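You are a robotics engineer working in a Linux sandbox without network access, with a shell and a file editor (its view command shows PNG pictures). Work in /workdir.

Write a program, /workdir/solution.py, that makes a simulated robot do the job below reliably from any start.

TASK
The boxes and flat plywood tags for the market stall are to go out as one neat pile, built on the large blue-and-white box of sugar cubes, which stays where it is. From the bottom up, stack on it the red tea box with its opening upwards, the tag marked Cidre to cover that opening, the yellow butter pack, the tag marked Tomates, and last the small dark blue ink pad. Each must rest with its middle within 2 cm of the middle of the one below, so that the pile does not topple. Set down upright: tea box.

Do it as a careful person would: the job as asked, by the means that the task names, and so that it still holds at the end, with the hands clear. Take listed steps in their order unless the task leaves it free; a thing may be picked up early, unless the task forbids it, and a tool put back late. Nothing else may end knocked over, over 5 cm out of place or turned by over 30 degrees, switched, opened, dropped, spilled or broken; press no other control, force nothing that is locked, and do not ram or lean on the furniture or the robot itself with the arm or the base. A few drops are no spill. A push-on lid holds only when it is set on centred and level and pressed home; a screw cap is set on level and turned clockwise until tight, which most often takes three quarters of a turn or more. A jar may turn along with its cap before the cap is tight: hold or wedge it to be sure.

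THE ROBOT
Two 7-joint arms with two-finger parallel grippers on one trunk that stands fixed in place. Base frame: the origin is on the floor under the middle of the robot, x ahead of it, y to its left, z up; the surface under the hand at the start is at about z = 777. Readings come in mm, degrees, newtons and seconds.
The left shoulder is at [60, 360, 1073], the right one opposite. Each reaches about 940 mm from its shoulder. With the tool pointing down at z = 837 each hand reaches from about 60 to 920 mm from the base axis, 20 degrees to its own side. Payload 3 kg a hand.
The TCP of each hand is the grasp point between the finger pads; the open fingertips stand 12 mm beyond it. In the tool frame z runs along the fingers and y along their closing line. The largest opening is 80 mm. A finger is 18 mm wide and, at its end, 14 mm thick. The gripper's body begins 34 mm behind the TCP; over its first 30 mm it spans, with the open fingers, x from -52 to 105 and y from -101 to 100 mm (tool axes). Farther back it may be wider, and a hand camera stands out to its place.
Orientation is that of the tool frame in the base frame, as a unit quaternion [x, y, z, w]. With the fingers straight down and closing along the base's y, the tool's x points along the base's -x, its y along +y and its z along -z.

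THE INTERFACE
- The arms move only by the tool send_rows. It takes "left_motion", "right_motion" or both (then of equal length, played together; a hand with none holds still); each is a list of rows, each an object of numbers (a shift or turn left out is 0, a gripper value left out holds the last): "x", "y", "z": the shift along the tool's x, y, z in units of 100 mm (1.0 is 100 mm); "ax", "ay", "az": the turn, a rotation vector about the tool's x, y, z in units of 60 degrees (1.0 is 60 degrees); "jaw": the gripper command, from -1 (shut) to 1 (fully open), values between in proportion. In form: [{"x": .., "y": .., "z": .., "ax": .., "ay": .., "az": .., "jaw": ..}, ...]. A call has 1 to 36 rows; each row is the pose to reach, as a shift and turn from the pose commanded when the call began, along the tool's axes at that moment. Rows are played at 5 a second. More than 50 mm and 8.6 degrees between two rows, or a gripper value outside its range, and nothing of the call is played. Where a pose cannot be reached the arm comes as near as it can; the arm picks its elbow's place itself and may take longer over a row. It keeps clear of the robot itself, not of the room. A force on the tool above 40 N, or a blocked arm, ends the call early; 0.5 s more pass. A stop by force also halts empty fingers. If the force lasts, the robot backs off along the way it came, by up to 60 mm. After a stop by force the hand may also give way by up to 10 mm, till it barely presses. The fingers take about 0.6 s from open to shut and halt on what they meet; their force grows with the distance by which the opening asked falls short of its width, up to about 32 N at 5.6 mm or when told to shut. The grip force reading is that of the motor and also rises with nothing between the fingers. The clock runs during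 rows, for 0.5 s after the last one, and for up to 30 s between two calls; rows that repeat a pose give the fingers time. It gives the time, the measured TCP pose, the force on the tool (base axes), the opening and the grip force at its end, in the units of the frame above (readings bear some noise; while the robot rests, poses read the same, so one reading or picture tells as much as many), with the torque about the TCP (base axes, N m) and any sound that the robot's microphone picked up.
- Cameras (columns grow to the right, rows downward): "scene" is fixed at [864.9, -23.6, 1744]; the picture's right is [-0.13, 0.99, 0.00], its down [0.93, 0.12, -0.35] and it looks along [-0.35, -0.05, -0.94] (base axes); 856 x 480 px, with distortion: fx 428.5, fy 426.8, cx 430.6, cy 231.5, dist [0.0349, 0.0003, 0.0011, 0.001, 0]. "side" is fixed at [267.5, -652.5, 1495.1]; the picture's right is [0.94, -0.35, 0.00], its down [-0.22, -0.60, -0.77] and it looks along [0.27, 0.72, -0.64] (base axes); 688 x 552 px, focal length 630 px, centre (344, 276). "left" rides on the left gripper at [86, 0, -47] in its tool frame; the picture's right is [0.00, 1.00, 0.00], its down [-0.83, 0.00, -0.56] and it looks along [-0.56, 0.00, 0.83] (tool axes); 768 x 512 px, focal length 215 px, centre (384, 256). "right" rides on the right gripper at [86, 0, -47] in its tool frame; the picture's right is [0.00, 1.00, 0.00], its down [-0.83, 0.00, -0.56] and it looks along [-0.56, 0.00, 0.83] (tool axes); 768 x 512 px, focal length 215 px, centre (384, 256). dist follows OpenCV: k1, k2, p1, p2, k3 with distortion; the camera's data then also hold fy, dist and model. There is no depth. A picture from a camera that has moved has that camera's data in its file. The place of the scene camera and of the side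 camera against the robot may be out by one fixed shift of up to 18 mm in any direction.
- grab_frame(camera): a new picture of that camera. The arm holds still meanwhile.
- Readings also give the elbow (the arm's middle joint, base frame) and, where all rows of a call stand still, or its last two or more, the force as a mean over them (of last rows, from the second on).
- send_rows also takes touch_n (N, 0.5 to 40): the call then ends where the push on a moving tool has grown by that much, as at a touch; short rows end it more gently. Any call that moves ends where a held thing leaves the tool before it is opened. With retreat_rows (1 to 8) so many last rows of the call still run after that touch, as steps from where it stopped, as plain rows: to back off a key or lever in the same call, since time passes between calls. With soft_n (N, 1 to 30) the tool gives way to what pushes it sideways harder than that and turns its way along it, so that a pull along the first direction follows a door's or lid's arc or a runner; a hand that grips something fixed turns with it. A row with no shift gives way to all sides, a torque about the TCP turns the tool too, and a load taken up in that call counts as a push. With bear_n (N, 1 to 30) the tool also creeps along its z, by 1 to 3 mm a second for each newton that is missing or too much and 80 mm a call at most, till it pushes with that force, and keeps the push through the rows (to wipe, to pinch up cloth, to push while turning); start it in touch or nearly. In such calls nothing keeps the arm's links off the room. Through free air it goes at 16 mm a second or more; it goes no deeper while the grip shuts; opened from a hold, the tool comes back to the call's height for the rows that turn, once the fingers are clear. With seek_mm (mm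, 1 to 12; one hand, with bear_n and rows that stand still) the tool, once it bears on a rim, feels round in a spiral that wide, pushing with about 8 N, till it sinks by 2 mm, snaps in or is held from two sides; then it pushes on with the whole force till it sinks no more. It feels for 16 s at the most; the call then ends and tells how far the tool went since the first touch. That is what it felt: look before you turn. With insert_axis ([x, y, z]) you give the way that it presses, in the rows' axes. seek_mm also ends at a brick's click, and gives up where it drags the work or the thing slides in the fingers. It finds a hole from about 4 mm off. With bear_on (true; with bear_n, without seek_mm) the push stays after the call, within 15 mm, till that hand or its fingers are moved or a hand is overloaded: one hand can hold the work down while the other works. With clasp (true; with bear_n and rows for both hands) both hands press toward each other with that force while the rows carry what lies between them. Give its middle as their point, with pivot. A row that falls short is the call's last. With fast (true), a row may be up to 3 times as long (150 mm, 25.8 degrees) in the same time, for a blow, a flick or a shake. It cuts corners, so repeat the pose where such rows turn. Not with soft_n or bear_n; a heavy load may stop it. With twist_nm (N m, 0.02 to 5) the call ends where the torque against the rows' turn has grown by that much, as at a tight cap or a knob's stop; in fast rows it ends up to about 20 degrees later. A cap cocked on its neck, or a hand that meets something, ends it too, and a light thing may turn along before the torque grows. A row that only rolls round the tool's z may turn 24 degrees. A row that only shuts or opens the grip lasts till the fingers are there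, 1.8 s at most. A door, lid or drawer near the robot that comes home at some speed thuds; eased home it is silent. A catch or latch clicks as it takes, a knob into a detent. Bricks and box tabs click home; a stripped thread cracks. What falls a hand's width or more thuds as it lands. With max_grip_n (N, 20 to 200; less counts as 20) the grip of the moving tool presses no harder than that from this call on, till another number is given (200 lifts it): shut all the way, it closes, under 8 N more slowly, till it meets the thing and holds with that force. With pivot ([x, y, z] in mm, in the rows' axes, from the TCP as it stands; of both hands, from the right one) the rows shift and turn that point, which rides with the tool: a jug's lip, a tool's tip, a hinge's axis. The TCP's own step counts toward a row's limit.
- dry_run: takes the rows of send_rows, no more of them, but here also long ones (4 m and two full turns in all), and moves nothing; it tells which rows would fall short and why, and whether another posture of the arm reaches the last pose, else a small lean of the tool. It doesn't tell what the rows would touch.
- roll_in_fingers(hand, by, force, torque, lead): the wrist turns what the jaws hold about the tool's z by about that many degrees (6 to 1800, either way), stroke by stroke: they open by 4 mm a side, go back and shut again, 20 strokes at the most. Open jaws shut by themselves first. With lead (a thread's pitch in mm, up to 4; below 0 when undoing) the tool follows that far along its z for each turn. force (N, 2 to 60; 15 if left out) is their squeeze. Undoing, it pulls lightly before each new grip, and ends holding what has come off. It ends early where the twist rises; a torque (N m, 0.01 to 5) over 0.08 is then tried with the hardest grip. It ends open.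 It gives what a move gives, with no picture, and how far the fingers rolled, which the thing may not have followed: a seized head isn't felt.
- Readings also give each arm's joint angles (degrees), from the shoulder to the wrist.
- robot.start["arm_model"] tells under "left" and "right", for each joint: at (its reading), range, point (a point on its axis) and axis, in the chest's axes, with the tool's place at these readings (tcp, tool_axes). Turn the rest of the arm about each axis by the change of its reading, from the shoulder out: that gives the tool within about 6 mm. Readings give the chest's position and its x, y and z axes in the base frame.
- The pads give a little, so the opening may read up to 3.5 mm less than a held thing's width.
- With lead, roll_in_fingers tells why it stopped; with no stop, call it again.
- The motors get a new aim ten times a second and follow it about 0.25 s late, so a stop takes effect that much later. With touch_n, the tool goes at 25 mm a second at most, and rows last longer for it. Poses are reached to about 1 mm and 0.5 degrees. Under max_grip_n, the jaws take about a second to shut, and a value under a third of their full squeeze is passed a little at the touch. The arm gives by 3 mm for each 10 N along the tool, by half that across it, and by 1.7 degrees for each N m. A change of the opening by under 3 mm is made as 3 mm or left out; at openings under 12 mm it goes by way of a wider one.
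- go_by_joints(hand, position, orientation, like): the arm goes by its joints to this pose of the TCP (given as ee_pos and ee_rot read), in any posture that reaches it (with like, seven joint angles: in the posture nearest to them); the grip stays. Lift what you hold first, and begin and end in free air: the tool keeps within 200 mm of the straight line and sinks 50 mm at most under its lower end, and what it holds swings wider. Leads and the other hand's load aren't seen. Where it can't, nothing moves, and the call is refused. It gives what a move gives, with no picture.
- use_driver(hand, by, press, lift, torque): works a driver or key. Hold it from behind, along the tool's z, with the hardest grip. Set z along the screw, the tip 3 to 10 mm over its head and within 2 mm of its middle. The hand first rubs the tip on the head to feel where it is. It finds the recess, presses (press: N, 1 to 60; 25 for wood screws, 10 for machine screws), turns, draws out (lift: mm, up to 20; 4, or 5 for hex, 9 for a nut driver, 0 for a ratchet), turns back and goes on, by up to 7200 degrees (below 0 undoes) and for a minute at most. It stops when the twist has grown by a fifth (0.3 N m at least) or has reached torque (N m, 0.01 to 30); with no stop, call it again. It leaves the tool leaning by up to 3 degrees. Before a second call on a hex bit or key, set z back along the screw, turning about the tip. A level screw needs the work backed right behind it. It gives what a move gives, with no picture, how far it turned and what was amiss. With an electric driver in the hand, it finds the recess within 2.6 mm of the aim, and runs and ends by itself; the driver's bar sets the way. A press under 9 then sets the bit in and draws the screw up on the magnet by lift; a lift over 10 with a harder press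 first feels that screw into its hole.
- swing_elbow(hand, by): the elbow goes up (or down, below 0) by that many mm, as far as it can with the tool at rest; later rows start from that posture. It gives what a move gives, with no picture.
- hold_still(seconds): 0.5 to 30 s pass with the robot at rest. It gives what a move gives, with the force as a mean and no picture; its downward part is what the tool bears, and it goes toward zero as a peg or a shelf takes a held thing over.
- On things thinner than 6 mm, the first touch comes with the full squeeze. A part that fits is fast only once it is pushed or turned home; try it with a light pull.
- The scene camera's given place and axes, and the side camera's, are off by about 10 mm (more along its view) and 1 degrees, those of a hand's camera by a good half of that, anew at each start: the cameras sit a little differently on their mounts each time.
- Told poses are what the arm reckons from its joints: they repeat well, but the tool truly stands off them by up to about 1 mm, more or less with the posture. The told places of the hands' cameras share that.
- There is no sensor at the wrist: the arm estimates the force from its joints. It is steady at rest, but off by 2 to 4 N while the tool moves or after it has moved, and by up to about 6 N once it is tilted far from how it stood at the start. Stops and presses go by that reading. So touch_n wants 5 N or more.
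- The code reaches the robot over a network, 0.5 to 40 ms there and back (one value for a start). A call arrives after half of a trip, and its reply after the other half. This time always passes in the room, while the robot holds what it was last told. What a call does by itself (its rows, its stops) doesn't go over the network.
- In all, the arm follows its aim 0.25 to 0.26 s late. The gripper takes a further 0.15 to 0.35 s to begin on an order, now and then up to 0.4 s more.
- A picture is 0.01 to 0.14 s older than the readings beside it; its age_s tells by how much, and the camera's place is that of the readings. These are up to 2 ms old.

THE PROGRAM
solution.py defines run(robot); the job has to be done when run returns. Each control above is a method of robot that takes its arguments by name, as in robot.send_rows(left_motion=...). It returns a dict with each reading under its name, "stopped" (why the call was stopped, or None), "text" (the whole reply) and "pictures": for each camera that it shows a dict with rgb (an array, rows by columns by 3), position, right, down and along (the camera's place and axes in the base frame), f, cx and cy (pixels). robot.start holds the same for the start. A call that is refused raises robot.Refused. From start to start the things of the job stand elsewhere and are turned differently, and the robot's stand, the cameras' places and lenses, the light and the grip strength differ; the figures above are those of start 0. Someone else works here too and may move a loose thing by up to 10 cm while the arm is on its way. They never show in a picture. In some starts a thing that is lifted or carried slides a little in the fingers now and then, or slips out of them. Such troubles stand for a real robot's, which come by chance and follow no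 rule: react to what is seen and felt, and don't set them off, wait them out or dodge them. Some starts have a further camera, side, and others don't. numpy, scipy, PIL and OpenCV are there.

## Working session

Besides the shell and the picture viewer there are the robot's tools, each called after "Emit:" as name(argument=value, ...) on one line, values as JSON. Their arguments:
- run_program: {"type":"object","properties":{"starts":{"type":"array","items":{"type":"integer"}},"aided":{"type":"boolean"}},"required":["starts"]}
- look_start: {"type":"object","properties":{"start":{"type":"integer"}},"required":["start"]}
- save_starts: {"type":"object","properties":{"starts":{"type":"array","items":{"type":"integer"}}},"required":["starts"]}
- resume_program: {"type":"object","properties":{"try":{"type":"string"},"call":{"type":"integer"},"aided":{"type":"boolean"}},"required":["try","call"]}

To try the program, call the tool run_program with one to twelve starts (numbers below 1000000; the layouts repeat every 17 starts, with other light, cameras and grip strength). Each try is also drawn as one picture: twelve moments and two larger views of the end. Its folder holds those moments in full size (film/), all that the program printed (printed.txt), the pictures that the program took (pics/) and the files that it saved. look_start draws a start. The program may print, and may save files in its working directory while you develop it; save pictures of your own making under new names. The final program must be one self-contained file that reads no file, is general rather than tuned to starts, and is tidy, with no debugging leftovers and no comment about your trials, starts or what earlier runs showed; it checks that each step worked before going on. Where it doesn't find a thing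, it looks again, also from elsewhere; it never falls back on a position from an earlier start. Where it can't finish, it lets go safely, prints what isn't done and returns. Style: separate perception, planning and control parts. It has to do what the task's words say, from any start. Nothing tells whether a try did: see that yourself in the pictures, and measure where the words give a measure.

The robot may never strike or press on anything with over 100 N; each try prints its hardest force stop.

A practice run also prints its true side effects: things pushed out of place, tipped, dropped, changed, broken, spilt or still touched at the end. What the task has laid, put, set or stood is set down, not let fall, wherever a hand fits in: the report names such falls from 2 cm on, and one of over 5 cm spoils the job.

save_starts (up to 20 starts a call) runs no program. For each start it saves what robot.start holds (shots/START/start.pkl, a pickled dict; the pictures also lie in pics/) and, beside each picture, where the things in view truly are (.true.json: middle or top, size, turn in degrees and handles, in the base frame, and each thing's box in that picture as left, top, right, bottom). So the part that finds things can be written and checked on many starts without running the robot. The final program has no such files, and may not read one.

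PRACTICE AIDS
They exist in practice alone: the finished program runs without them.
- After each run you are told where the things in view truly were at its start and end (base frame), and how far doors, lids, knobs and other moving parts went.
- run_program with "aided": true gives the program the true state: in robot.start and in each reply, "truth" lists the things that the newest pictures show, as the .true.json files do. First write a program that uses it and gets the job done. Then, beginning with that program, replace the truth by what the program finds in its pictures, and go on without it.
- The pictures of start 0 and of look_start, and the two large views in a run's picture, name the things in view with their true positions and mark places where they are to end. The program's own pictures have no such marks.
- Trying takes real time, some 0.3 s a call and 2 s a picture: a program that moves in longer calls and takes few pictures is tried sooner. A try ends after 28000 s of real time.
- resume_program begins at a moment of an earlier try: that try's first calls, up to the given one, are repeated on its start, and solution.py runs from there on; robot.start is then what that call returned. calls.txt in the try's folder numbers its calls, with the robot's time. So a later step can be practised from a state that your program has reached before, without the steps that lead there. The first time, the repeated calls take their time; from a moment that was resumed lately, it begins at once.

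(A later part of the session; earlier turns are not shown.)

```bash
cd /workdir && cat src/15_find.py
```

```text
def ramp(values, zero, one):
    return np.clip((values - zero) / (one - zero), 0, 1)


def any_blue(red, blue, bright):
    return ramp(blue - 0.5 * red, 0.2, 0.5) * ramp(blue, 0.1, 0.25)


def navy(red, blue, bright):
    return ramp(blue, 0.15, 0.35) * ramp(red + 0.45 * blue, -0.12, 0.0)


def scarlet(red, blue, bright):
    return ramp(red, 0.3, 0.7) * ramp(blue, -0.8, -0.5) * ramp(bright, -1.3, -0.6)


def yellow(red, blue, bright):
    return ramp(blue + red, -0.25, -0.55) * ramp(red, -0.25, -0.1)


def plywood(red, blue, bright):
    return (ramp(red - blue + 0.2 * bright, 0.06, 0.42) * ramp(blue + red, -0.5, -0.3) * ramp(blue + red, 0.25, 0.1)
            * ramp(bright, -0.8, -0.4))


def charcoal(red, blue, bright):
    return ramp(bright, -0.4, -0.9) * ramp(red - blue, 0.2, 0.0)


def colourful(red, blue, bright):
    return ramp(np.hypot(red, 0.7 * blue), 0.22, 0.34)


def black(red, blue, bright):
    return ramp(bright, -0.5, -0.9)


@dataclass(frozen=True)
class Look:
    """The tint and shape of a thing.

    Rings of four vertices, each given by its shares of the length, width and
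    height, are joined by walls; after these come the base and the lid. The
    faces whose numbers are in bare lack the tint. axes tells which of its
    usual length, width and height lie along, across and upward.
    """

    tint: object = None
    rings: tuple = ((1, 1, -0.5), (1, 1, 0.5))
    bare: tuple = ()
    axes: tuple = (0, 1, 2)

    def vertices(self):
        ring = np.array([(0.5, 0.5, 1), (-0.5, 0.5, 1), (-0.5, -0.5, 1), (0.5, -0.5, 1)])
        return np.vstack([ring * shares for shares in self.rings])

    def faces(self):
        """Vertex indices, anticlockwise as seen from outside."""
        top = len(self.vertices) - 4
        walls = [np.add(ring, (i, (i + 1) % 4, (i + 1) % 4 + 4, i + 4)) for ring in range(0, top, 4) for i in range(4)]
        return np.array([*walls, (3, 2, 1, 0), top + np.arange(4)])

    def tinted_faces(self):
        return np.delete(self.faces, list(self.bare), axis=0)


def border(faces, pixels):
    """Pairs of vertex indices round those of the faces that show, given the vertices' pixels."""
    sides = {pair for face in faces.tolist() if cv2.contourArea(np.float32(pixels[face]), True) < 0
             for pair in zip(face, face[1:] + face[:1])}
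    return {pair for pair in sides if pair[::-1] not in sides}


CUBOID = Look()
CARTON = ((0.98, 0.86, -0.5), (0.97, 0.91, 0.08), (0.92, 0.75, 0.54))
PADDED_CASE = ((1, 1, -0.5), (1, 1, 0.35), (0.9, 0.85, 0.5))

# For each thing, the ways in which it may lie, the usual one first.
LOOKS = {
    SUGAR: [Look(any_blue)],
    TEA: [Look(scarlet, CARTON, bare=(1, 3, 9))],
    CIDRE: [Look(plywood)],
    BUTTER: [Look(yellow), Look(yellow, axes=(0, 2, 1)), Look(yellow, axes=(1, 2, 0))],
    TOMATES: [Look(plywood)],
    INK: [Look(navy, PADDED_CASE, bare=tuple(range(9))), Look(charcoal)],
}


@dataclass(frozen=True)
class Thing(Box):
    """A box that has been seen, and how it looks as it lies."""

    look: Look

    def lying_as(self, look):
        return Thing(self.pose, self.size[np.argsort(self.look.axes)][list(look.axes)], look)


def unseen(name):
    return Thing(np.eye(4), np.array(ROUGH_SIZE[name], float), LOOKS[name][0])


# How far a fit may shift (3), turn (3) and stretch (3) a box, along its own axes.
RESTING = np.array([15, 15, 0, 0, 0, 15, 0, 0, 0])
LOOSE = np.array([15, 15, 10, 15, 15, 15, 0, 0, 0])
UNMEASURED = np.array([15, 15, 0, 0, 0, 15, 0.03, 0.03, 0.03])
PINCHED = np.array([10, 0.3, 10, 1, 8, 0.5, 0, 0, 0])

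# Merits of a sighting.
FAIR, CREDIBLE, CERTAIN = 0.85, 1.08, 1.33


def vary(poses, changes):
    """Poses, each shifted and turned along its own axes."""
    steps = np.zeros(changes.shape[:-1] + (4, 4)) + np.eye(4)
    steps[..., :3, 3] = changes[..., :3]
    steps[..., :3, :3] = Rotation.from_rotvec(changes[..., 3:6], degrees=True).as_matrix()
    return poses @ steps


def sample(image, pixels):
    """An image's values at an array of pixel positions."""
    flat = np.float32(np.clip(pixels, -1, 9999)).reshape(len(pixels), -1, 2)
    values = cv2.remap(image, flat, None, cv2.INTER_LINEAR, borderMode=cv2.BORDER_REPLICATE)
    return values.reshape(pixels.shape[:-1] + image.shape[2:])


def sum_within(row_sums, polygons):
    """An image's sum within each convex, anticlockwise polygon, from its running sums along the rows."""
    x, y = np.moveaxis(polygons, (-1, -2), (0, 1))[..., None]
    top, bottom = np.clip([y.min(axis=0), y.max(axis=0)], 0, len(row_sums))
    rows = top + (bottom - top) * np.arange(0.05, 1, 0.1, dtype=np.float32)
    fall = np.roll(y, -1, axis=0) - y + 1e-6
    columns = x + (rows - y) * ((np.roll(x, -1, axis=0) - x) / fall)
    left, right = np.where(fall > 0, columns, -np.inf).max(axis=0), np.where(fall > 0, np.inf, columns).min(axis=0)
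    before, through = (sample(row_sums, np.stack([ends, rows], axis=-1)) for ends in (left, right))
    return np.maximum(through - before, 0).mean(axis=-2) * (bottom - top)


class Clue:
    """What one view shows of a thing that is near a guess, among other things that may hide it."""

    def __init__(self, view, guess, others):
        self.view, self.look = view, guess.look
        screens = [*view.fingers, *(other.grown(4) for other in others)]
        self.open = np.float32(view.mask_without(box for box in screens if box.may_hide(guess, view.pose[:3, 3])))
        self.pixel_size = max(localise(view.pose, guess.centre)[2], 40) / view.lens[0, 0]
        tint = self.look.tint(*view.colours)
        window = view.project(guess.centre) + grid_points(*[np.linspace(-85, 85, 30)] * 2) / self.pixel_size
        faint, strong = np.percentile(sample(tint, window), (40, 94))
        self.tint = np.float32(ramp(tint, min(faint, 0.5), max(strong, min(faint, 0.5) + 0.4)))
        self.sums = np.cumsum(weighted(self.tint, self.open), axis=1)

    def areas(self, look, poses, size, zoom=1.0):
        """For each pose, how much (square mm) of the faces shows with the right tint, and at all."""
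        pixels = self.view.project((look.vertices * size) @ poses[:, :3, :3].swapaxes(1, 2) + poses[:, None, :3, 3])
        pixels += (zoom - 1) * (pixels - np.median(pixels, axis=1, keepdims=True))
        return sum_within(self.sums, np.float32(pixels)[:, look.tinted_faces]).sum(axis=1).T * self.pixel_size ** 2

    def _border_points(self, box):
        """Points on a box's border as shares of its size, their normals, and whether the tint ends there."""
        vertices = self.look.vertices
        pixels = self.view.project(transform(box.pose, vertices * box.size))
        tinted = border(self.look.tinted_faces, pixels)
        rows = []
        for first, last in sorted(tinted | border(self.look.faces, pixels)):
            course = pixels[last] - pixels[first]
            count = int(min(np.linalg.norm((vertices[last] - vertices[first]) * box.size) / 4, np.hypot(*course) / 3))
            normal = unit(course)[::-1] * (-1, 1)
            rows += [(*share, *normal, (first, last) in tinted)
                     for share in np.linspace(vertices[first], vertices[last], count + 2)[1:-1]]
        return np.split(np.reshape(rows, (-1, 6)), (3, 5), axis=1)

    def edges(self, box, scope):
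        """For the points of a box's border that show: shares, normals, the nearest edge and its strength."""
        shares, normals, tinted = self._border_points(box)
        if not len(shares):
            return shares, normals, normals, np.empty(0)
        points = transform(box.pose, shares * box.size)
        spread = max(scope / self.pixel_size, 1.0)
        offsets = np.arange(-2 * spread - 5, 2 * spread + 5, 0.25)
        lines = self.view.project(points)[:, None] + offsets[:, None] * normals[:, None]
        print_width = int(4 * (3 + 1.5 / self.pixel_size))
        tint = ndimage.grey_closing(sample(self.tint, lines), (1, print_width))
        colour = ndimage.grey_closing(np.log(sample(self.view.rgb, lines) + np.float32(15)), (1, print_width, 1))
        fading = np.clip(-15 * ndimage.gaussian_filter1d(tint, 5, axis=1, order=1), 0, 1)
        change = 20 * np.linalg.norm(ndimage.gaussian_filter1d(colour, 2, axis=1, order=1), axis=2)
        strength = change / (1 + change) * np.where(tinted, 0.15 + fading, 0.5)
        best = np.arange(len(lines)), (strength * np.exp(-0.5 * (offsets / spread) ** 2)).argmax(axis=1)
        seen = sample(self.open, lines[:, np.abs(offsets) < 2]).min(axis=1) > 0.5
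        seen &= localise(self.view.pose, points)[:, 2] > 10
        return shares[seen], normals[seen], lines[best][seen], strength[best][seen]


def overlap(clues, poses, size):
    """For each pose, how well (0 to 1) the thing's faces coincide with its tint in the pictures."""
    hit, shown = sum(clue.areas(clue.look, poses, size) for clue in clues)
    around = sum(clue.areas(CUBOID, poses, size, zoom=1.45)[0] for clue in clues)
    return hit / (shown + np.maximum(around - hit, 0) + 100 * len(clues))


def search(clues, box, freedom, floor, yaws=(0,)):
    """The box moved to where it overlaps best, by a random search that narrows down."""
    random = np.random.default_rng(0)
    poses = np.array([box.pose @ level_pose((0, 0, 0), yaw) for yaw in yaws])
    for spread in (1.0, 0.8, 0.6, 0.4, 0.25, 0.15):
        parents = np.repeat(poses, 130 // len(poses), axis=0)
        poses = np.vstack([poses, vary(parents, random.normal(size=(len(parents), 9)) * freedom * spread)])
        lowest = poses[:, 2, 3] - np.abs(poses[:, 2, :3]) @ box.size / 2
        poses[:, 2, 3] += np.maximum(floor - lowest, 0)
        poses = poses[np.argsort(-overlap(clues, poses, box.size))[:10]]
    return box.at(poses[0])


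def fit_edges(clues, guess, freedom, scopes=(6, 3, 1.5)):
    """The box near a guess whose border lies on the pictures' edges, and the share of it that does."""
    def varied(values):
        growth = guess.size * (values * freedom)[6:]
        return guess.grown(growth).at(raised(vary(guess.pose, values * freedom), growth[2] / 2))

    def misses(values, edges):
        box = varied(values)
        return np.concatenate([
            ((clue.view.project(transform(box.pose, shares * box.size)) - pixels) * normals).sum(axis=1)
            * min(clue.pixel_size, 1.0) for clue, (shares, normals, pixels, _) in zip(clues, edges)])

    def residuals(values, edges, weights, scope):
        miss = misses(values, edges) / (0.5 * scope)
        return np.concatenate([weights * np.sign(miss) * np.sqrt(np.log1p(miss ** 2)), values])

    values = np.zeros(len(freedom))
    for scope in scopes:
        edges = [clue.edges(varied(values), scope) for clue in clues]
        strengths = np.concatenate([strength for *_, strength in edges])
        values = least_squares(residuals, values, args=(edges, 0.5 * np.sqrt(strengths), scope), max_nfev=10).x
    met = (np.abs(misses(values, edges)) < 1.5) & (strengths > 0.15)
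    return varied(values), met.sum() / max(len(met), 12)


@dataclass(frozen=True)
class Sighting:
    """A thing, the share of its border that lies on edges, and its overlap with the right tint."""

    thing: Thing
    support: float = 0.0
    overlap: float = 0.0

    @property
    def merit(self):
        return self.support + 0.7 * self.overlap


def sight(clues, guess, freedom):
    if not clues:
        return Sighting(guess)
    thing, support = fit_edges(clues, guess, freedom)
    return Sighting(thing, support, overlap(clues, thing.pose[None], thing.size)[0])


def gather_clues(views, guess, scene):
    return [Clue(view, guess, scene.things.values()) for view in views if view.shows(guess.centre)]


def track(views, guess, freedom, scene):
    """The best sighting of a thing at or near the guess; the scene holds the other things."""
    clues = gather_clues(views, guess, scene)
    near = sight(clues, guess, freedom)
    if not clues or near.merit > CERTAIN:
        return near
    farther = sight(clues, search(clues, guess, freedom, min(scene.floor, guess.bottom)), freedom)
    return farther if farther.merit > max(near.merit + 0.1, CREDIBLE) else near


def grid_over(scene, step):
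    low, high = scene.outline.min(axis=0), scene.outline.max(axis=0)
    return Grid((low + high) / 2, (high - low).max() / 2 + 150, step)


def agreed_share(views, images, grid, height, least_views):
    """For each cell, the mean of the images' first channel, given the second as its weight."""
    total, seen = cv2.split(sum(view.from_above(image, grid, height) for view, image in zip(views, images)))
    return total / np.maximum(seen, least_views)


def weighted(image, mask):
    return cv2.merge([image * mask, np.float32(mask)])


def likely_spots(views, thing, scene):
    """Places over the counter where the views agree on a patch of a thing's tint, the likeliest first."""
    grid = grid_over(scene, 6.0)
    images = [cv2.blur(weighted(thing.look.tint(*view.colours), view.unmasked), (3, 3)) for view in views]
    highest = max([scene.floor] + [box.top for box in scene.things.values()])
    heights = np.arange(scene.floor, highest + 10, 12) + thing.size[2] / 2
    blur = np.sqrt(thing.size[0] * thing.size[1]) / 4 / grid.step
    layers = []
    for height in heights:
        agreed = agreed_share(views, images, grid, height, 0.4 * len(views) + 0.5) ** 2
        patches = cv2.GaussianBlur(agreed, (0, 0), blur) - cv2.GaussianBlur(agreed, (0, 0), 3 * blur)
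        layers.append(patches * (1 - (height - heights[0]) / 600))
    best, levels = np.max(layers, axis=0), np.argmax(layers, axis=0)
    peaks = np.argwhere((best == ndimage.maximum_filter(best, 9)) & (best > 0.015))
    spots = [np.array([*grid.place((column, row)), heights[levels[row, column]]])
             for row, column in sorted(peaks, key=lambda peak: -best[tuple(peak)])]
    return [spot for spot in spots if scene.depth(spot) > -150]


def sightings_near(views, thing, spot, scene, freedom):
    """Sightings of a thing that lies on the counter, on another thing or, less likely, aslant."""
    clues = gather_clues(views, Thing(make_pose(spot), np.ones(3), thing.look), scene)
    if not clues:
        return
    yaws = range(0, 180, 15)
    tops = [box.top for box in scene.things.values() if box.distance(np.array([*spot[:2], box.centre[2]])) < 15]
    for ground in (scene.floor, *tops):
        guess = thing.at(make_pose((*spot[:2], ground + thing.size[2] / 2)))
        yield sight(clues, search(clues, guess, RESTING, scene.floor, yaws), freedom)
    aslant = sight(clues, search(clues, thing.at(make_pose(spot)), LOOSE, scene.floor, yaws), LOOSE)
    yield replace(aslant, support=aslant.support - 0.1)


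def is_plausible(thing, scene):
    """Whether a thing rests on something, cuts through nothing and is not just a known thing again."""
    gaps = [thing.bottom - scene.floor] + [thing.parting(other)[0] for other in scene.things.values()]
    twins = [other for other in scene.things.values() if other.look.tint is thing.look.tint]
    return -7 < min(gaps) < 14 and all(np.linalg.norm(twin.centre - thing.centre) > 15 for twin in twins)


def find(views, ways_to_lie, scene, freedom=RESTING):
    """The best sighting of a thing anywhere over the counter; the scene holds the other things."""
    best = Sighting(ways_to_lie[0])
    for thing in ways_to_lie:
        for spot in likely_spots(views, thing, scene)[:7]:
            for sighting in sightings_near(views, thing, spot, scene, freedom):
                if sighting.merit > best.merit and is_plausible(sighting.thing, scene):
                    best = sighting
                if best.merit > CERTAIN:
                    return best
    return best


def lettering_aspect(views, tag, scene):
    """How many times as long as high the word on a tag is, or None if it shows none."""
    along, across = np.linspace(-0.43, 0.43, 87) * tag.size[0], np.linspace(-0.4, 0.4, 57) * tag.size[1]
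    points = grid_points(along, across, (tag.size[2] / 2,))
    total, weights = 0, 1e-9
    for clue in gather_clues(views, tag, scene):
        pixels = clue.view.project(transform(tag.pose, points))
        shade = np.log(sample(clue.view.rgb, pixels)[:, 0] + 10.0).reshape(len(along), len(across))
        weight = sample(clue.open, pixels) / clue.pixel_size ** 2
        total, weights = total + weight * ndimage.black_tophat(shade, 11).ravel(), weights + weight
    darkness = total / weights
    strokes = points[darkness > max(0.5 * np.percentile(darkness, 98), 0.15)]
    return strokes[:, 0].std() / strokes[:, 1].std() if len(strokes) > 150 else None


def find_clutter(views, scene):
    """Points on whatever else stands on the counter: low coloured things, and black ones too bulky for shadows."""
    grid, heights = grid_over(scene, 3.0), scene.floor + np.arange(3, 100, 5)
    masks = [view.mask_without([*view.fingers, *(box.grown(10) for box in scene.things.values())]) for view in views]
    counter = np.zeros((grid.count,) * 2, np.uint8)
    cv2.fillConvexPoly(counter, grid.cells(scene.outline), 1)

    def bodies(tint, least_size, least_below, most_above):
        images = [weighted(tint(*view.colours), mask) for view, mask in zip(views, masks)]
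        shares = np.array([agreed_share(views, images, grid, height, 3) for height in heights])
        agreed = (shares > 0.72) & (np.minimum.accumulate(shares) > least_below) & (shares[-1] <= most_above)
        cores = ndimage.minimum_filter(agreed, least_size)
        cores = ndimage.binary_dilation(cores & ndimage.binary_erosion(counter, iterations=5), None, 15, cores)
        return agreed & ndimage.maximum_filter(cores, np.add(least_size, 2))

    solid = bodies(colourful, (2, 3, 3), 0.2, 0.6) | bodies(black, (6, 7, 7), 0.6, 1.0)
    solid = np.logical_or.accumulate(solid[::-1])[::-1]
    cells = np.argwhere(solid & ~ndimage.binary_erosion(solid, border_value=1))
    return np.column_stack([grid.place(cells[:, :0:-1]), heights[cells[:, 0]] + 2])


def rough_middle(views):
    """About where the things lie, from views that are not yet calibrated."""
    between_hands = np.mean([view.tool[:3, 3] for view in views], axis=0)
    balance_white(views, Grid(1.3 * between_hands, 300, 10), ROUGH_COUNTER_Z)
    spots = [spot for name in PILE for spot in likely_spots(views, unseen(name), unexplored(between_hands))[:1]]
    spots = np.array([between_hands, *spots])[:, :2]
    distances = np.linalg.norm(spots - np.median(spots, axis=0), axis=1)
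    return spots[distances <= max(550, distances.min())].mean(axis=0)


def map_counter(views, middle):
    """Calibrate the cameras by the views, and give the bare counter."""
    floor = counter_height(calibrate(views, middle, ROUGH_COUNTER_Z))
    balance_white(views, Grid(middle, 200, 5), floor)
    return Scene({}, np.empty((0, 3)), counter_outline(views, middle, floor), floor)


def name_tags(views, scene):
    """The scene with the tags' names exchanged if the longer word, Tomates, is on the wrong one."""
    evidence = 0.0
    for name, sign in ((CIDRE, 1), (TOMATES, -1)):
        if name in scene.things and (aspect := lettering_aspect(views, scene.things[name], scene.without(name))):
            evidence += sign * np.log(aspect / 3.4)
    names = {CIDRE: TOMATES, TOMATES: CIDRE} if evidence > 0 else {}
    return replace(scene, things={names.get(name, name): thing for name, thing in scene.things.items()})


def add_missing(views, scene, last_seen):
    """The scene with those of its missing things that the views show."""
    missing = scene.missing
    for name in sorted(missing, key=TAGS.__contains__):
        thing, freedom = (last_seen[name], RESTING) if name in last_seen else (unseen(name), UNMEASURED)
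        sighting = find(views, [thing.lying_as(look) for look in LOOKS[name]], scene, freedom)
        if sighting.merit > FAIR:
            scene = scene.with_thing(name, sighting.thing).extended([sighting.thing.centre[:2]])
    return name_tags(views, scene) if set(TAGS) <= set(missing) else scene


def recheck(views, scene, name):
    """The best sighting of a thing about where the scene has it."""
    thing = scene.things[name]
    return track(views, thing, RESTING if thing.tilt < 0.1 else LOOSE, scene.without(name))


def review(views, scene, place):
    """The scene with the things round a place as the views show them, and without those that are gone."""
    for name in sorted(scene.things, key=lambda name: -scene.things[name].top):
        if np.linalg.norm(scene.things[name].centre[:2] - place[:2]) < 220:
            sighting, burdened = recheck(views, scene, name), scene.is_burdened(name)
            if sighting.merit > (CERTAIN if burdened else FAIR):
                scene = scene.with_thing(name, sighting.thing)
            elif not burdened:
                scene = scene.without(name)
    return scene


def held_as_seen(view, expected, scene):
    """A thing between the fingers: as expected, unless the view shows that it has slid."""
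    sighting = track([view], expected, PINCHED, scene)
    distance, angle = pose_gap(sighting.thing.pose, expected.pose)
    return sighting.thing if sighting.merit > CREDIBLE and (distance > 8 or angle > 7) else expected
```

```bash
cd /workdir && cat src/30_arm.py src/40_job.py src/50_spy.py
```

```text
# ---------------------------------------------------------------------------
# Control
# ---------------------------------------------------------------------------

MAX_ROWS, ROW_TURN = 36, 8.0
GRIP_FORCE, GRIP_LIMIT, GRIP_PER_MM = 13.0, 20, 2.4
MOST_MOVES = 40


def interpolate(start, waypoints, step):
    """Evenly paced poses along the waypoints, at most step and ROW_TURN apart."""
    poses = [start, *waypoints]
    gaps = np.array([pose_gap(a, b) for a, b in zip(poses, poses[1:])])
    marks = np.concatenate([[0], np.cumsum(np.max(gaps / (step, ROW_TURN), axis=1) + 1e-6)])
    stations = np.interp(np.linspace(0, marks[-1], int(marks[-1]) + 2)[1:-1], marks, range(len(poses)))
    return [blend(poses[int(station)], poses[int(station) + 1], station % 1) for station in stations] + poses[-1:]


class Arm:
    """Moves one hand, and keeps its latest readings and what it holds (in the tool frame)."""

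    def __init__(self, robot, side):
        self.robot, self.side = robot, side
        model = robot.start["arm_model"][side]
        shoulder = np.add(robot.start["chest position"], model["point"][0])
        self.reach = Reach(side, shoulder, tuple(model["range"][-1]))
        self._read(robot.start)
        self.aim, self.asked_opening, self.load = self.pose, self.opening, None
        self.camera = Camera(np.eye(4), np.ones(3))

    def view_in(self, reply):
        return View(reply["pictures"][self.side], self.camera, self.pose, self.opening)

    def look(self):
        return self.view_in(self.robot.grab_frame(camera=self.side))

    def _read(self, reply):
        self.pose = make_pose(reply[f"{self.side}_ee_pos"], Rotation.from_quat(reply[f"{self.side}_ee_rot"]))
        self.opening, self.grip_force = reply[f"{self.side}_grip_width"], reply[f"{self.side}_grip_force"]

    def _row(self, pose):
        change = np.linalg.inv(self.aim) @ pose
        turn = Rotation.from_matrix(change[:3, :3]).as_rotvec(degrees=True)
        return dict(zip(("x", "y", "z", "ax", "ay", "az"), map(float, (*change[:3, 3] / 100, *turn / 60))))

    def _play(self, poses, opening=None, **options):
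        """Send poses as rows; tells why the arm stopped early, or None."""
        jaw = {} if opening is None else {"jaw": float(2 * opening / FULL_OPENING - 1)}
        while poses:
            batch = list(itertools.takewhile(lambda pose: pose_gap(self.aim, pose)[1] < 170, poses[:MAX_ROWS]))
            rows = [{**self._row(pose), **jaw} for pose in batch]
            try:
                reply = self.robot.send_rows(**{f"{self.side}_motion": rows}, **options)
            except self.robot.Refused as refusal:
                raise Setback(str(refusal)) from refusal
            self._read(reply)
            distance, angle = pose_gap(self.pose, batch[-1])
            followed = not reply["stopped"] and distance < 1.5 and angle < 1
            self.aim = batch[-1] if followed else self.pose
            if reply["stopped"]:
                return reply["stopped"]
            if distance > 6 or angle > 3:
                raise Setback(f"the {self.side} hand fell short by {distance:.0f} mm")
            poses = poses[len(batch):]
            if poses and not followed:
                poses = [batch[-1], *poses]
        return None

    def can_follow(self, waypoints):
        every = -(-len(waypoints) // MAX_ROWS)
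        rows = [self._row(pose) for pose in waypoints[::-1][::every][::-1]]
        try:
            return "fall short" not in self.robot.dry_run(**{f"{self.side}_motion": rows})["text"]
        except self.robot.Refused:
            return False

    def move(self, waypoints, step=40.0, opening=None, **options):
        stop = self._play(interpolate(self.aim, waypoints, step), opening, **options)
        if stop:
            raise Setback(stop)

    def feel_toward(self, pose, step, force=5):
        """Go toward a pose until something is touched; tells whether it was."""
        stop = self._play(interpolate(self.aim, [pose], step), touch_n=force)
        if stop and "as was asked" not in stop:
            raise Setback(stop)
        return stop is not None

    def skim(self, gap):
        """From a touch of the counter, lift the fingertips just clear of it."""
        height = self.pose[2, 3] + gap
        for _ in range(6):
            error = height - self.pose[2, 3]
            if abs(error) < 0.45:
                return
            self._play([raised(self.aim, np.clip(error, -0.7, 0.7))])

    def rise(self, height, step=20.0):
        self.move([self.reach.within(raised(self.aim, height))], step)

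    def set_opening(self, opening):
        self.asked_opening = min(opening, FULL_OPENING)
        self._play([self.aim] * 2, self.asked_opening, max_grip_n=GRIP_LIMIT)

    def grip(self, thing):
        """Close the fingers on a thing, which lines it up between them."""
        turn = level_pose((0, 0, 0), wrap(tool_angles(self.pose)[0] - thing.yaw, 180))
        held = np.linalg.inv(self.pose) @ shifted(turn @ shifted(thing.pose, -thing.centre), thing.centre)
        held[1, 3] = 0
        self.load = thing.at(held)
        self.set_opening(thing.levelled().size[1] - 2)
        self.squeeze()

    def squeeze(self):
        """Narrow the opening until the fingers hold the load firmly, yet too gently to dent it."""
        while self.grip_force < GRIP_FORCE - 1.5:
            if self.asked_opening < self.load.size[1] - 20:
                raise Setback("there is nothing between the fingers")
            self.set_opening(self.asked_opening - min((GRIP_FORCE - self.grip_force) / GRIP_PER_MM, 4.5))

    @property
    def held(self):
        return self.load.at(self.pose @ self.load.pose)

    def holds(self):
        self._read(self.robot.hold_still(seconds=1.0))
        return self.grip_force > 2

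    def placing(self, pose, goal):
        """The tool pose, turned like this one, at which the load stands where the goal does."""
        held = self.load.at(pose @ self.load.pose)
        return shifted(pose, (*goal.centre[:2] - held.centre[:2], goal.bottom - held.bottom))

    def lower(self, pose):
        """Bring the load down until it rests, with the tool at about this pose."""
        self.move([raised(pose, max(self.aim[2, 3] - pose[2, 3], 10))], step=10)
        if self.feel_toward(raised(pose, 8), 4):
            self.rise(2)
        if not self.feel_toward(raised(pose, -12 - self.load.at(pose @ self.load.pose).tilt), 1.3):
            raise Setback("there is nothing to set it down on")

    def withdraw(self):
        """Let go of the load, if there is one, and rise."""
        if self.load is not None:
            self.set_opening(max(opening_for(self.load), self.opening + 8))
            self.load = None
        self.rise(HOVER)


class Job:
    """Looks, picks a move, makes it and checks it, until the pile stands."""

    def __init__(self, robot):
        self.arms = {side: Arm(robot, side) for side in SIDES}
        self.reaches = [arm.reach for arm in self.arms.values()]
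        self.middle = rough_middle([arm.view_in(robot.start) for arm in self.arms.values()])
        self.scene = unexplored(self.middle)
        self.last_seen, self.missed, self.failed = {}, {}, []

    def run(self):
        self.survey()
        for _ in range(MOST_MOVES):
            if not unstacked(self.scene):
                return
            move = self.choose()
            if move is None:
                self.failed.clear()
                self.look_again(self.middle)
                move = self.choose()
            if move is None:
                raise Setback("no move is left that would bring the pile on")
            self.attempt(move)

    def finish(self):
        for arm in self.arms.values():
            with contextlib.suppress(Setback):
                self.park(arm, [box.centre for box in self.scene.things.values()] + [self.middle])
        for name in self.scene.missing:
            print(f"The {name} was not found.")
        left_over = unstacked(self.scene, GREATEST_OFFSET)
        print(f"Not stacked: {', '.join(left_over)}." if left_over else "The pile stands.")

    # Getting about

    def other(self, arm):
        return next(other for other in self.arms.values() if other is not arm)

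    def travel(self, arm, goal, opening=None):
        route = plan_route(arm.reach, arm.aim, goal, self.scene, arm.load)
        arm.move(route, 40 if arm.load is None else 30, opening)

    def park(self, arm, work):
        pose = plan_parking(arm.reach, self.other(arm).reach, work)
        if pose_gap(pose, arm.aim)[0] > 10:
            self.travel(arm, pose)

    def make_room(self, arm, work):
        with contextlib.suppress(Setback):
            self.park(self.other(arm), [*work, arm.aim[:3, 3]])

    # Looking

    def look_around(self, arm, place, farthest):
        poses = plan_lookouts(arm.reach, place, self.scene, farthest)
        self.make_room(arm, [pose[:3, 3] for pose in poses])
        views = []
        for pose in poses:
            if arm.can_follow(arm.reach.sweep(arm.aim, pose)):
                with contextlib.suppress(Setback):
                    self.travel(arm, pose, FULL_OPENING)
                views.append(arm.look())
        return views

    def places_to_search(self, first):
        yield first
        for name in self.scene.missing:
            if name in self.last_seen and np.linalg.norm(self.last_seen[name].centre[:2] - first[:2]) > 80:
                yield self.last_seen[name].centre
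        ahead = unit(self.middle)
        yield from self.middle + 200 * np.array([ahead[::-1] * (-1, 1), ahead[::-1] * (1, -1), ahead])

    def survey(self):
        """Calibrate the cameras, and map the counter and all that is on it."""
        rounds = []
        for place in self.places_to_search(self.middle):
            views = [view for arm in self.arms.values() for view in self.look_around(arm, place, 620)]
            with contextlib.suppress(Setback):
                counter = map_counter(views, place)
                self.scene = add_missing(views, self.scene.extended(counter.outline) if rounds else counter, {})
                rounds.append(views)
            if not self.scene.missing:
                break
        if not rounds:
            raise Setback("the pictures show too little of the counter")
        self.scene = replace(self.scene, clutter=np.vstack([find_clutter(views, self.scene) for views in rounds]))

    def look_again(self, place):
        """Bring the scene round a place up to date, and search on until nothing is missing."""
        self.last_seen.update(self.scene.things)
        for spot in self.places_to_search(place):
            views = []
            for arm in sorted(self.arms.values(), key=lambda arm: np.linalg.norm(arm.aim[:2, 3] - spot[:2])):
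                views += self.look_around(arm, spot, 750)
                if len(views) > 2:
                    self.scene = add_missing(views, review(views, self.scene, spot), self.last_seen)
                    if not self.scene.missing:
                        return

    def measure(self, view, name, weight):
        """Correct a thing's place by a clear, close view of it."""
        self.accept(name, recheck([view], self.scene, name), weight)

    def confirm(self, view, name, weight, *screens):
        """Make sure that a thing is still in its place, by a view that may show just a part of it."""
        known = self.scene.things[name]
        clue = Clue(view, known, [*self.scene.without(name).things.values(), *screens])
        self.accept(name, sight([clue], known, RESTING), weight)

    def accept(self, name, sighting, weight):
        """Move a thing that share of the way to a sighting, which has to bear the scene out."""
        known = self.scene.things[name]
        if sighting.merit > FAIR and max(pose_gap(known.pose, sighting.thing.pose)) < 9:
            self.scene = self.scene.with_thing(name, known.at(blend(known.pose, sighting.thing.pose, weight)))
        # A thing that was missed at this place before has since been found there from several sides.
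        elif name not in self.missed or self.missed[name].offset_from(known) > 5:
            self.missed[name] = known
            raise Setback(f"the {name} does not show where it should be")

    # Handling

    def choose(self):
        """The best move that has not failed before and that the arm can make."""
        for move in plan_next(self.scene, self.reaches):
            if not any(move.repeats(failed) for failed in self.failed):
                arm = self.arms[move.side]
                self.make_room(arm, [move.start[:3, 3], move.end[:3, 3]])
                if arm.can_follow(move.course(arm.reach, arm.aim)):
                    return move
        return None

    def attempt(self, move):
        arm = self.arms[move.side]
        self.last_seen.update(self.scene.things)
        try:
            self.reach_for(arm, move)
            if move.pushing:
                self.push(arm, move)
            else:
                self.carry(arm, move)
            self.measure(arm.look(), move.name, 0.6)
        except Setback as setback:
            print(f"Setback with the {move.name}: {setback}")
            self.failed.append(move)
            place = arm.pose[:3, 3]
            with contextlib.suppress(Setback):
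                arm.withdraw()
            self.look_again(place)

    def reach_for(self, arm, move):
        """Bring the hand down beside a thing, going by close views of it."""
        known = self.scene.things[move.name]
        self.travel(arm, raised(move.start, HOVER), move.opening)
        if abs(arm.opening - move.opening) > 3:
            arm.set_opening(move.opening)
        self.measure(arm.look(), move.name, 0.9)
        start = self.scene.things[move.name].levelled().pose @ np.linalg.inv(known.levelled().pose) @ move.start
        start[2, 3] = move.start[2, 3]
        arm.move([raised(start, HOVER - 15)])
        if arm.feel_toward(raised(start, 6 if is_thin(known) else 0), 5, force=7):
            raise Setback("the hand met something on its way down")
        if is_thin(known) and arm.feel_toward(raised(start, -6), 1.5):
            arm.skim(1.2 if move.pushing else 0.8)
        if not move.pushing:
            self.confirm(arm.look(), move.name, 0.0)

    def push(self, arm, move):
        thing, way = self.scene.things[move.name], (move.end - move.start)[:3, 3]
        blocked = arm.feel_toward(shifted(arm.aim, way), 5, force=8)
        arm.move([raised(shifted(arm.aim, -3 * unit(way)), 3)])
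        if blocked:
            raise Setback("the push met resistance")
        self.scene = self.scene.with_thing(move.name, thing.at(move.goal))
        arm.withdraw()
        arm.set_opening(FULL_OPENING)

    def carry(self, arm, move):
        """Grip a thing and set it down at the move's goal or, failing that, where it was."""
        thing, origin = self.scene.things[move.name], arm.aim
        arm.grip(thing)
        self.scene = self.scene.without(move.name)
        goal = thing.at(move.goal)
        try:
            arm.rise(headroom(thing) + 5, step=15)
            self.watch_load(arm)
            self.travel(arm, raised(arm.placing(move.end, goal), headroom(thing)))
            view = self.watch_load(arm)
            if is_stacked(self.scene.with_thing(move.name, goal), move.name, NEAT_OFFSET):
                self.confirm(view, BELOW[move.name], 0.4, arm.held)
                goal = goal.at(pose_on(self.scene.things[BELOW[move.name]], goal, goal.yaw))
            arm.lower(arm.placing(arm.aim, goal))
        except Setback:
            if arm.holds():
                self.put_back(arm, origin)
            raise
        self.scene = self.scene.with_thing(move.name, goal)
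        arm.withdraw()

    def watch_load(self, arm):
        """Feel and see whether the load has slid in the fingers; gives the view."""
        arm.squeeze()
        view = arm.look()
        arm.load = arm.load.at(np.linalg.inv(arm.pose) @ held_as_seen(view, arm.held, self.scene).pose)
        return view

    def put_back(self, arm, origin):
        with contextlib.suppress(Setback):
            self.travel(arm, raised(origin, headroom(arm.load)))
        with contextlib.suppress(Setback):
            arm.feel_toward(raised(arm.aim, origin[2, 3] - arm.aim[2, 3]), 3)


def run(robot):
    job = Job(robot)
    try:
        job.run()
    except Setback as setback:
        print(f"Stopping: {setback}.")
    job.finish()

# ---- development only ----
import pickle, time, inspect, traceback
LOG=[]; G={}
np.set_printoptions(suppress=True,linewidth=200)
def _tb(t):
    c=np.array(t['centre']); c[2]=np.mean(t['foot_top_z']); return Box(level_pose(c,t['yaw']),np.array(t['size']))
def _cmp(name,b):
    T=[t for t in G['spy'].truth or [] if 'size' in t and (t['name']==name or ('tag' in t['name'] and name in TAGS))]
    s='at %s yaw %.0f tilt %.0f'%(b.centre.round(),b.yaw,b.tilt)
    if not T: return s+' (no truth)'
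    t=min(T,key=lambda t:np.linalg.norm(_tb(t).centre-b.centre)); e=localise(_tb(t).pose,b.centre)
    return s+' err %s %.1f ttilt %s%s'%(e.round(1),wrap(b.yaw-t['yaw'],180),t['tilt'],' BIGERR' if np.linalg.norm(e)>8 else '')
def _sc(sc): return dict(things={n:(b.pose,b.size,LOOKS[n].index(b.look)) for n,b in sc.things.items()},outline=sc.outline,floor=sc.floor)
class Spy:
    def __init__(s,robot): s._r=robot; s.start=robot.start; s.Refused=robot.Refused; s.n=0; s.last=robot.start; s.truth=robot.start.get('truth'); s.at={}
    def __getattr__(s,k):
        f=getattr(s._r,k)
        def g(**kw):
            o=f(**kw); s.n+=1
            if 'time_s' in o and 'left_ee_pos' in o: s.last=o
            if k=='send_rows':
                side='left' if 'left_motion' in kw else 'right'
                print(f"   #{s.n} t={o['time_s']} {side[0]} n={len(kw[side+'_motion'])} {o[side+'_ee_pos']} F={o[side+'_wrist_force']} w={o[side+'_grip_width']} g={o[side+'_grip_force']}",(o['stopped'] or '')[:70],o.get('heard') or '')
            if k=='dry_run' and 'every' not in o['text']: print('  dry',o['text'][:200])
            if k=='grab_frame':
                s.truth=o.get('truth'); job=G['job']
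                note='/'.join(f.function for f in inspect.stack()[2:6] if f.function in vars(Job))
                for t in s.truth or []:
                    if t['name'] in PILE:
                        n=t['name']
                        if n in s.at and np.linalg.norm(np.subtract(t['centre'],s.at[n][0]))>4 and (n!=G.get('cur') and n!=s.at[n][1] or 'reach_for' in note): print('  !! MOVED',n,s.at[n][0],'->',t['centre'],note)
                        s.at[n]=(t['centre'],G.get('cur'))
                c=kw['camera']; p=dict(o['pictures'][c]); p['rgb']=cv2.imencode('.png',p['rgb'])[1]
                LOG.append(dict(n=s.n,cam=c,pic=p,truth=s.truth,note=f"{G.get('cur')}:{note}",scene=_sc(job.scene),cams={k:(a.camera.mount,a.camera.white) for k,a in job.arms.items()},read={a:b for a,b in s.last.items() if a not in('pictures','text','truth')}))
            return o
        return g
def _wrap(owner,name,after):
    f=owner[name] if isinstance(owner,dict) else getattr(owner,name)
    def g(*a,**k):
        t0=time.process_time(); r=f(*a,**k); after(r,time.process_time()-t0,*a); return r
    owner.__setitem__(name,g) if isinstance(owner,dict) else setattr(owner,name,g)
def _name(b): return next(n for n in ([G['cur']] if G.get('cur') else [])+list(PILE) if b.look in LOOKS[n])
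def _s(s): return 'sup %.2f ov %.2f merit %.2f'%(s.support,s.overlap,s.merit)
_wrap(globals(),'find',lambda r,t,v,*a:print('  FIND #%d'%G['spy'].n,_name(r.thing),len(v),'views',_s(r),_cmp(_name(r.thing),r.thing),r.thing.size.round(),'%.1fs'%t))
_wrap(globals(),'track',lambda r,t,v,g,f,*a:print('  TRACK #%d'%G['spy'].n,_name(r.thing),'held' if f is PINCHED else len(v),_s(r),'gap %.1f %.1f'%pose_gap(g.pose,r.thing.pose),_cmp(_name(r.thing),r.thing)))
_wrap(globals(),'lettering_aspect',lambda r,t,v,tag,sc:print('  LETTER',r,tag.centre.round()))
_wrap(globals(),'map_counter',lambda r,t,v,m:print('  COUNTER',len(v),'views',round(r.floor,1),[x['foot_top_z'][0] for x in G['spy'].truth or [] if x['name']==SUGAR],'%.1fs'%t))
_wrap(Arm,'lower',lambda r,t,a,p:print('  LOWER early %.1f'%(a.pose-p)[2,3]))
def _plan(m,t,job):
    if m is None: return print('NO PLAN')
    G['cur']=m.name; box=job.scene.things[m.name]
    print('PLAN #%d'%G['spy'].n,m.name,'PUSH' if m.pushing else 'STACK' if is_stacked(job.scene.with_thing(m.name,box.at(m.goal)),m.name,5) else 'REMOVE',m.side,'cost %.1f'%m.cost,'grip',localise(box.pose,m.start[:3,3]).round(),np.round(tool_angles(m.start)),np.round(tool_angles(m.end)),'by',(m.goal-box.pose)[:3,3].round(),round(m.opening),'%.1fs'%t)
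_wrap(Job,'choose',_plan)
_accept=Job.accept
def _acc(job,name,s,w):
    if w<.5: print('  CONFIRM',name,_s(s),'gap %.1f %.1f'%pose_gap(job.scene.things[name].pose,s.thing.pose),_cmp(name,s.thing))
    return _accept(job,name,s,w)
Job.accept=_acc
_wrap(Job,'__init__',lambda r,t,job,robot:G.update(job=job))
_run=run
def run(robot):
    G['spy']=Spy(robot)
    try: _run(G['spy'])
    except Exception: print('CRASH',traceback.format_exc())
    st=dict(robot.start); st['pictures']={c:{**p,'rgb':cv2.imencode('.png',p['rgb'])[1]} for c,p in st['pictures'].items()}
    st['clutter']=G['job'].scene.clutter; st['scene']=_sc(G['job'].scene)
    pickle.dump(st,open('start.pkl','wb'))
    for i in range(0,len(LOG),20): pickle.dump(LOG[i:i+20],open(f'log{i//20}.pkl','wb'))
    print('\n'*3+' '*2500)
```

```bash
cd /workdir && cat tools/env.py tools/dat.py; ls tools data runs | head -120
```

```text
exec(open('/workdir/tools/caltest.py').read().replace("__name__=='__main__'","0"))
DS=[d for d in sorted(os.listdir('/workdir/data')) if d!='008_start21' and 'start' in d]
def tthings(truth):
    out={}; tags=[t for t in truth if 'tag' in t['name']]
    for t in truth:
        n=t['name']
        if 'tag' in n and len(tags)==2: n=TAGS[tags.index(t)]
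        if n in PILE or 'tag' in n: out[n]=tbox(t)
    return out
def survey_truth(log):
    T={}
    for e in log:
        if 'survey' in e['note']: T.update({k:v for k,v in tthings(e['truth']).items() if k in PILE})
    return T
def ready(d):
    st,log,cams,P=prep(d); T=survey_truth(log); V=[e['v'] for e in log if 'survey' in e['note']]
    mid=np.mean([b.centre for b in T.values()],0); z=counter_height(P); O=counter_outline(V,mid,z)
    balance_white(V,Grid(O.mean(0)*0+mid[:2],200,5),z)
    return log,V,T,Scene({},np.empty((0,3)),O,z)
def err(b,t):
    e=localise(t.pose,b.centre); return '[%5.1f %5.1f %5.1f] yaw %5.1f tilt %4.1f'%(*e,wrap(b.yaw-t.yaw,180),b.tilt)
def show(cl,b,t=None,scope=1.5,w=450,h=300,tint=False):
    v=cl.view; P=np.clip(v.project(b.corners),0,(768,460)); c=(P.min(0)+P.max(0))/2; k=min(w/(np.ptp(P[:,0])*1.3+9),h/(np.ptp(P[:,1])*1.3+9))
    A=np.array([[k,0,w/2-k*c[0]],[0,k,h/2-k*c[1]]]); f=lambda p:p@A[:,:2].T+A[:,2]
    src=np.uint8(np.clip(v.rgb/v.camera.white*120,0,255))[...,::-1].copy()
    if tint: src=cv2.merge([np.uint8(cl.tint*255)]*2+[np.uint8(255-cl.open*255)])
    im=cv2.warpAffine(src,A,(w,h),flags=cv2.INTER_CUBIC)
    for bb,col in [(t,(255,255,0)),(b,(0,255,0))]:
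        if bb is None: continue
        px=v.project(transform(bb.pose,cl.look.vertices*bb.size)); Q=np.clip(f(px),-9000,9000)
        for i,j in border(cl.look.faces,px)|border(cl.look.tinted_faces,px): cv2.line(im,tuple(np.int32(Q[i]*16)),tuple(np.int32(Q[j]*16)),col,1,cv2.LINE_AA,4)
    _,_,p,s=cl.edges(b,scope)
    for q,w_ in zip(f(p),s): cv2.circle(im,tuple(np.int32(q*16)),28,(255,0,255) if w_>.1 else (0,0,255),-1,cv2.LINE_AA,4)
    return im
def th(n,b): return Thing(b.pose,np.array(b.size,float),LOOKS[n][0])
def ways(n,size=None):
    t=Thing(np.eye(4),np.array(ROUGH_SIZE[n],float) if size is None else size,LOOKS[n][0]); return [t.lying_as(l) for l in LOOKS[n]]
def plot_scene(sc,V,others=(),k=1.9,px=385):
    g=Grid(np.mean([b.centre for b in sc.things.values()],0)+[30,20,0],px*k/2*1.15,k*1.15)
    S=np.array([v.from_above(v.rgb,g,sc.floor+1) for v in V]).astype(np.float32); M=np.array([v.from_above(v.unmasked,g,sc.floor+1) for v in V]); S[M==0]=np.nan
    im=np.uint8(np.clip(np.nan_to_num(np.nanmedian(S,0)),0,255))[...,::-1].copy(); f=lambda p:np.int32(((p[...,:2]-g.origin)/g.step).round())
    for p in sc.clutter: cv2.circle(im,tuple(f(p)),1,tuple(int(c) for c in JET[int(min((p[2]-sc.floor)*2+30,255))]),-1)
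    cv2.polylines(im,[f(sc.outline)],True,(0,255,0))
    for b in sc.things.values(): cv2.polylines(im,[f(b.corners[[0,2,6,4]])],True,(0,255,0))
    for b in others: cv2.polylines(im,[f(b.corners[[0,2,6,4]])],True,(255,255,255))
    return im[:px,:px]
JET=cv2.applyColorMap(np.arange(256,dtype=np.uint8)[None],cv2.COLORMAP_JET)[0]
def cached(d):
    import pickle
    C=pickle.load(open('/workdir/data/cache.pkl','rb'))[d]
    L=pickle.load(open(f'/workdir/data/{d}/log0.pkl','rb')); cams={k:Camera(*c) for k,c in C['cams'].items()}
    L=[e for e in L if 'survey' in e['note'] and e['cam'] in SIDES]
    for e in L: e['pic']=dec(e['pic'])
    V=[mkview(e,cams) for e in L]
    O={}
    for e in L:
        for t in e['truth']:
            if 'size' in t and any(k in t['name'] for k in('peg','stamp','ashtray')): O[(t['name'],)+tuple(np.round(np.array(t['centre'])/15))]=tbox(t)
    return V,Scene({n:Thing(p,s,LOOKS[n][0]) for n,(p,s) in C['things'].items()},np.empty((0,3)),C['outline'],C['floor']),O
import pickle,glob,cv2,numpy as np,re
def dec(p):
    p=dict(p); p['rgb']=cv2.imdecode(p['rgb'],1); return p
def load(d):
    st=pickle.load(open(f'/workdir/data/{d}/start.pkl','rb'))
    st['pictures']={c:dec(p) for c,p in st['pictures'].items()}
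    log=[]
    for f in sorted(glob.glob(f'/workdir/data/{d}/log*.pkl'),key=lambda f:int(re.findall(r'log(\d+)',f)[0])):
        log+=pickle.load(open(f,'rb'))
    for e in log: e['pic']=dec(e['pic'])
    return st,log
def lab(e):
    im=e['pic']['rgb'][...,::-1].copy(); cv2.putText(im,f"{e['n']} {e['cam']} {e['note']}",(5,18),0,.6,(0,255,255),1); return im
data:
004_start0
004_start1
004_start16
004_start6
007_start20
007_start22
007_start23
007_start29
008_start21
008_start24
008_start25
008_start26
008_start27
008_start28
008_start30
008_start37
008_start39
008_start46
009_start0
009_start21
009_start24
009_start46
012_start24
012_start51
012_start52
012_start53
012_start54
012_start55
012_start56
012_start57
012_start59
cache.pkl
hand.pkl

runs:
002_start0
003_start2
004_start0
004_start1
004_start16
004_start6
005_start14
005_start31
006_start16
007_start20
007_start22
007_start23
007_start29
008_start21
008_start24
008_start25
008_start26
008_start27
008_start28
008_start30
008_start37
008_start39
008_start46
009_start0
009_start21
009_start24
009_start46
010_start24
011_start24
012_start24
012_start51
012_start52
012_start53
012_start54
012_start55
012_start56
012_start57
012_start59

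tools:
belowtest.py
build.sh
caltest.py
centre.py
cluttest.py
dat.py
ed.py
env.py
ev.py
expbase.py
findtest.py
fittest.py
keep.sh
layouts.py
mkcache.py
mont.py
plantest.py
stamp.py
sum.sh
summ.py
tracktest.py
```

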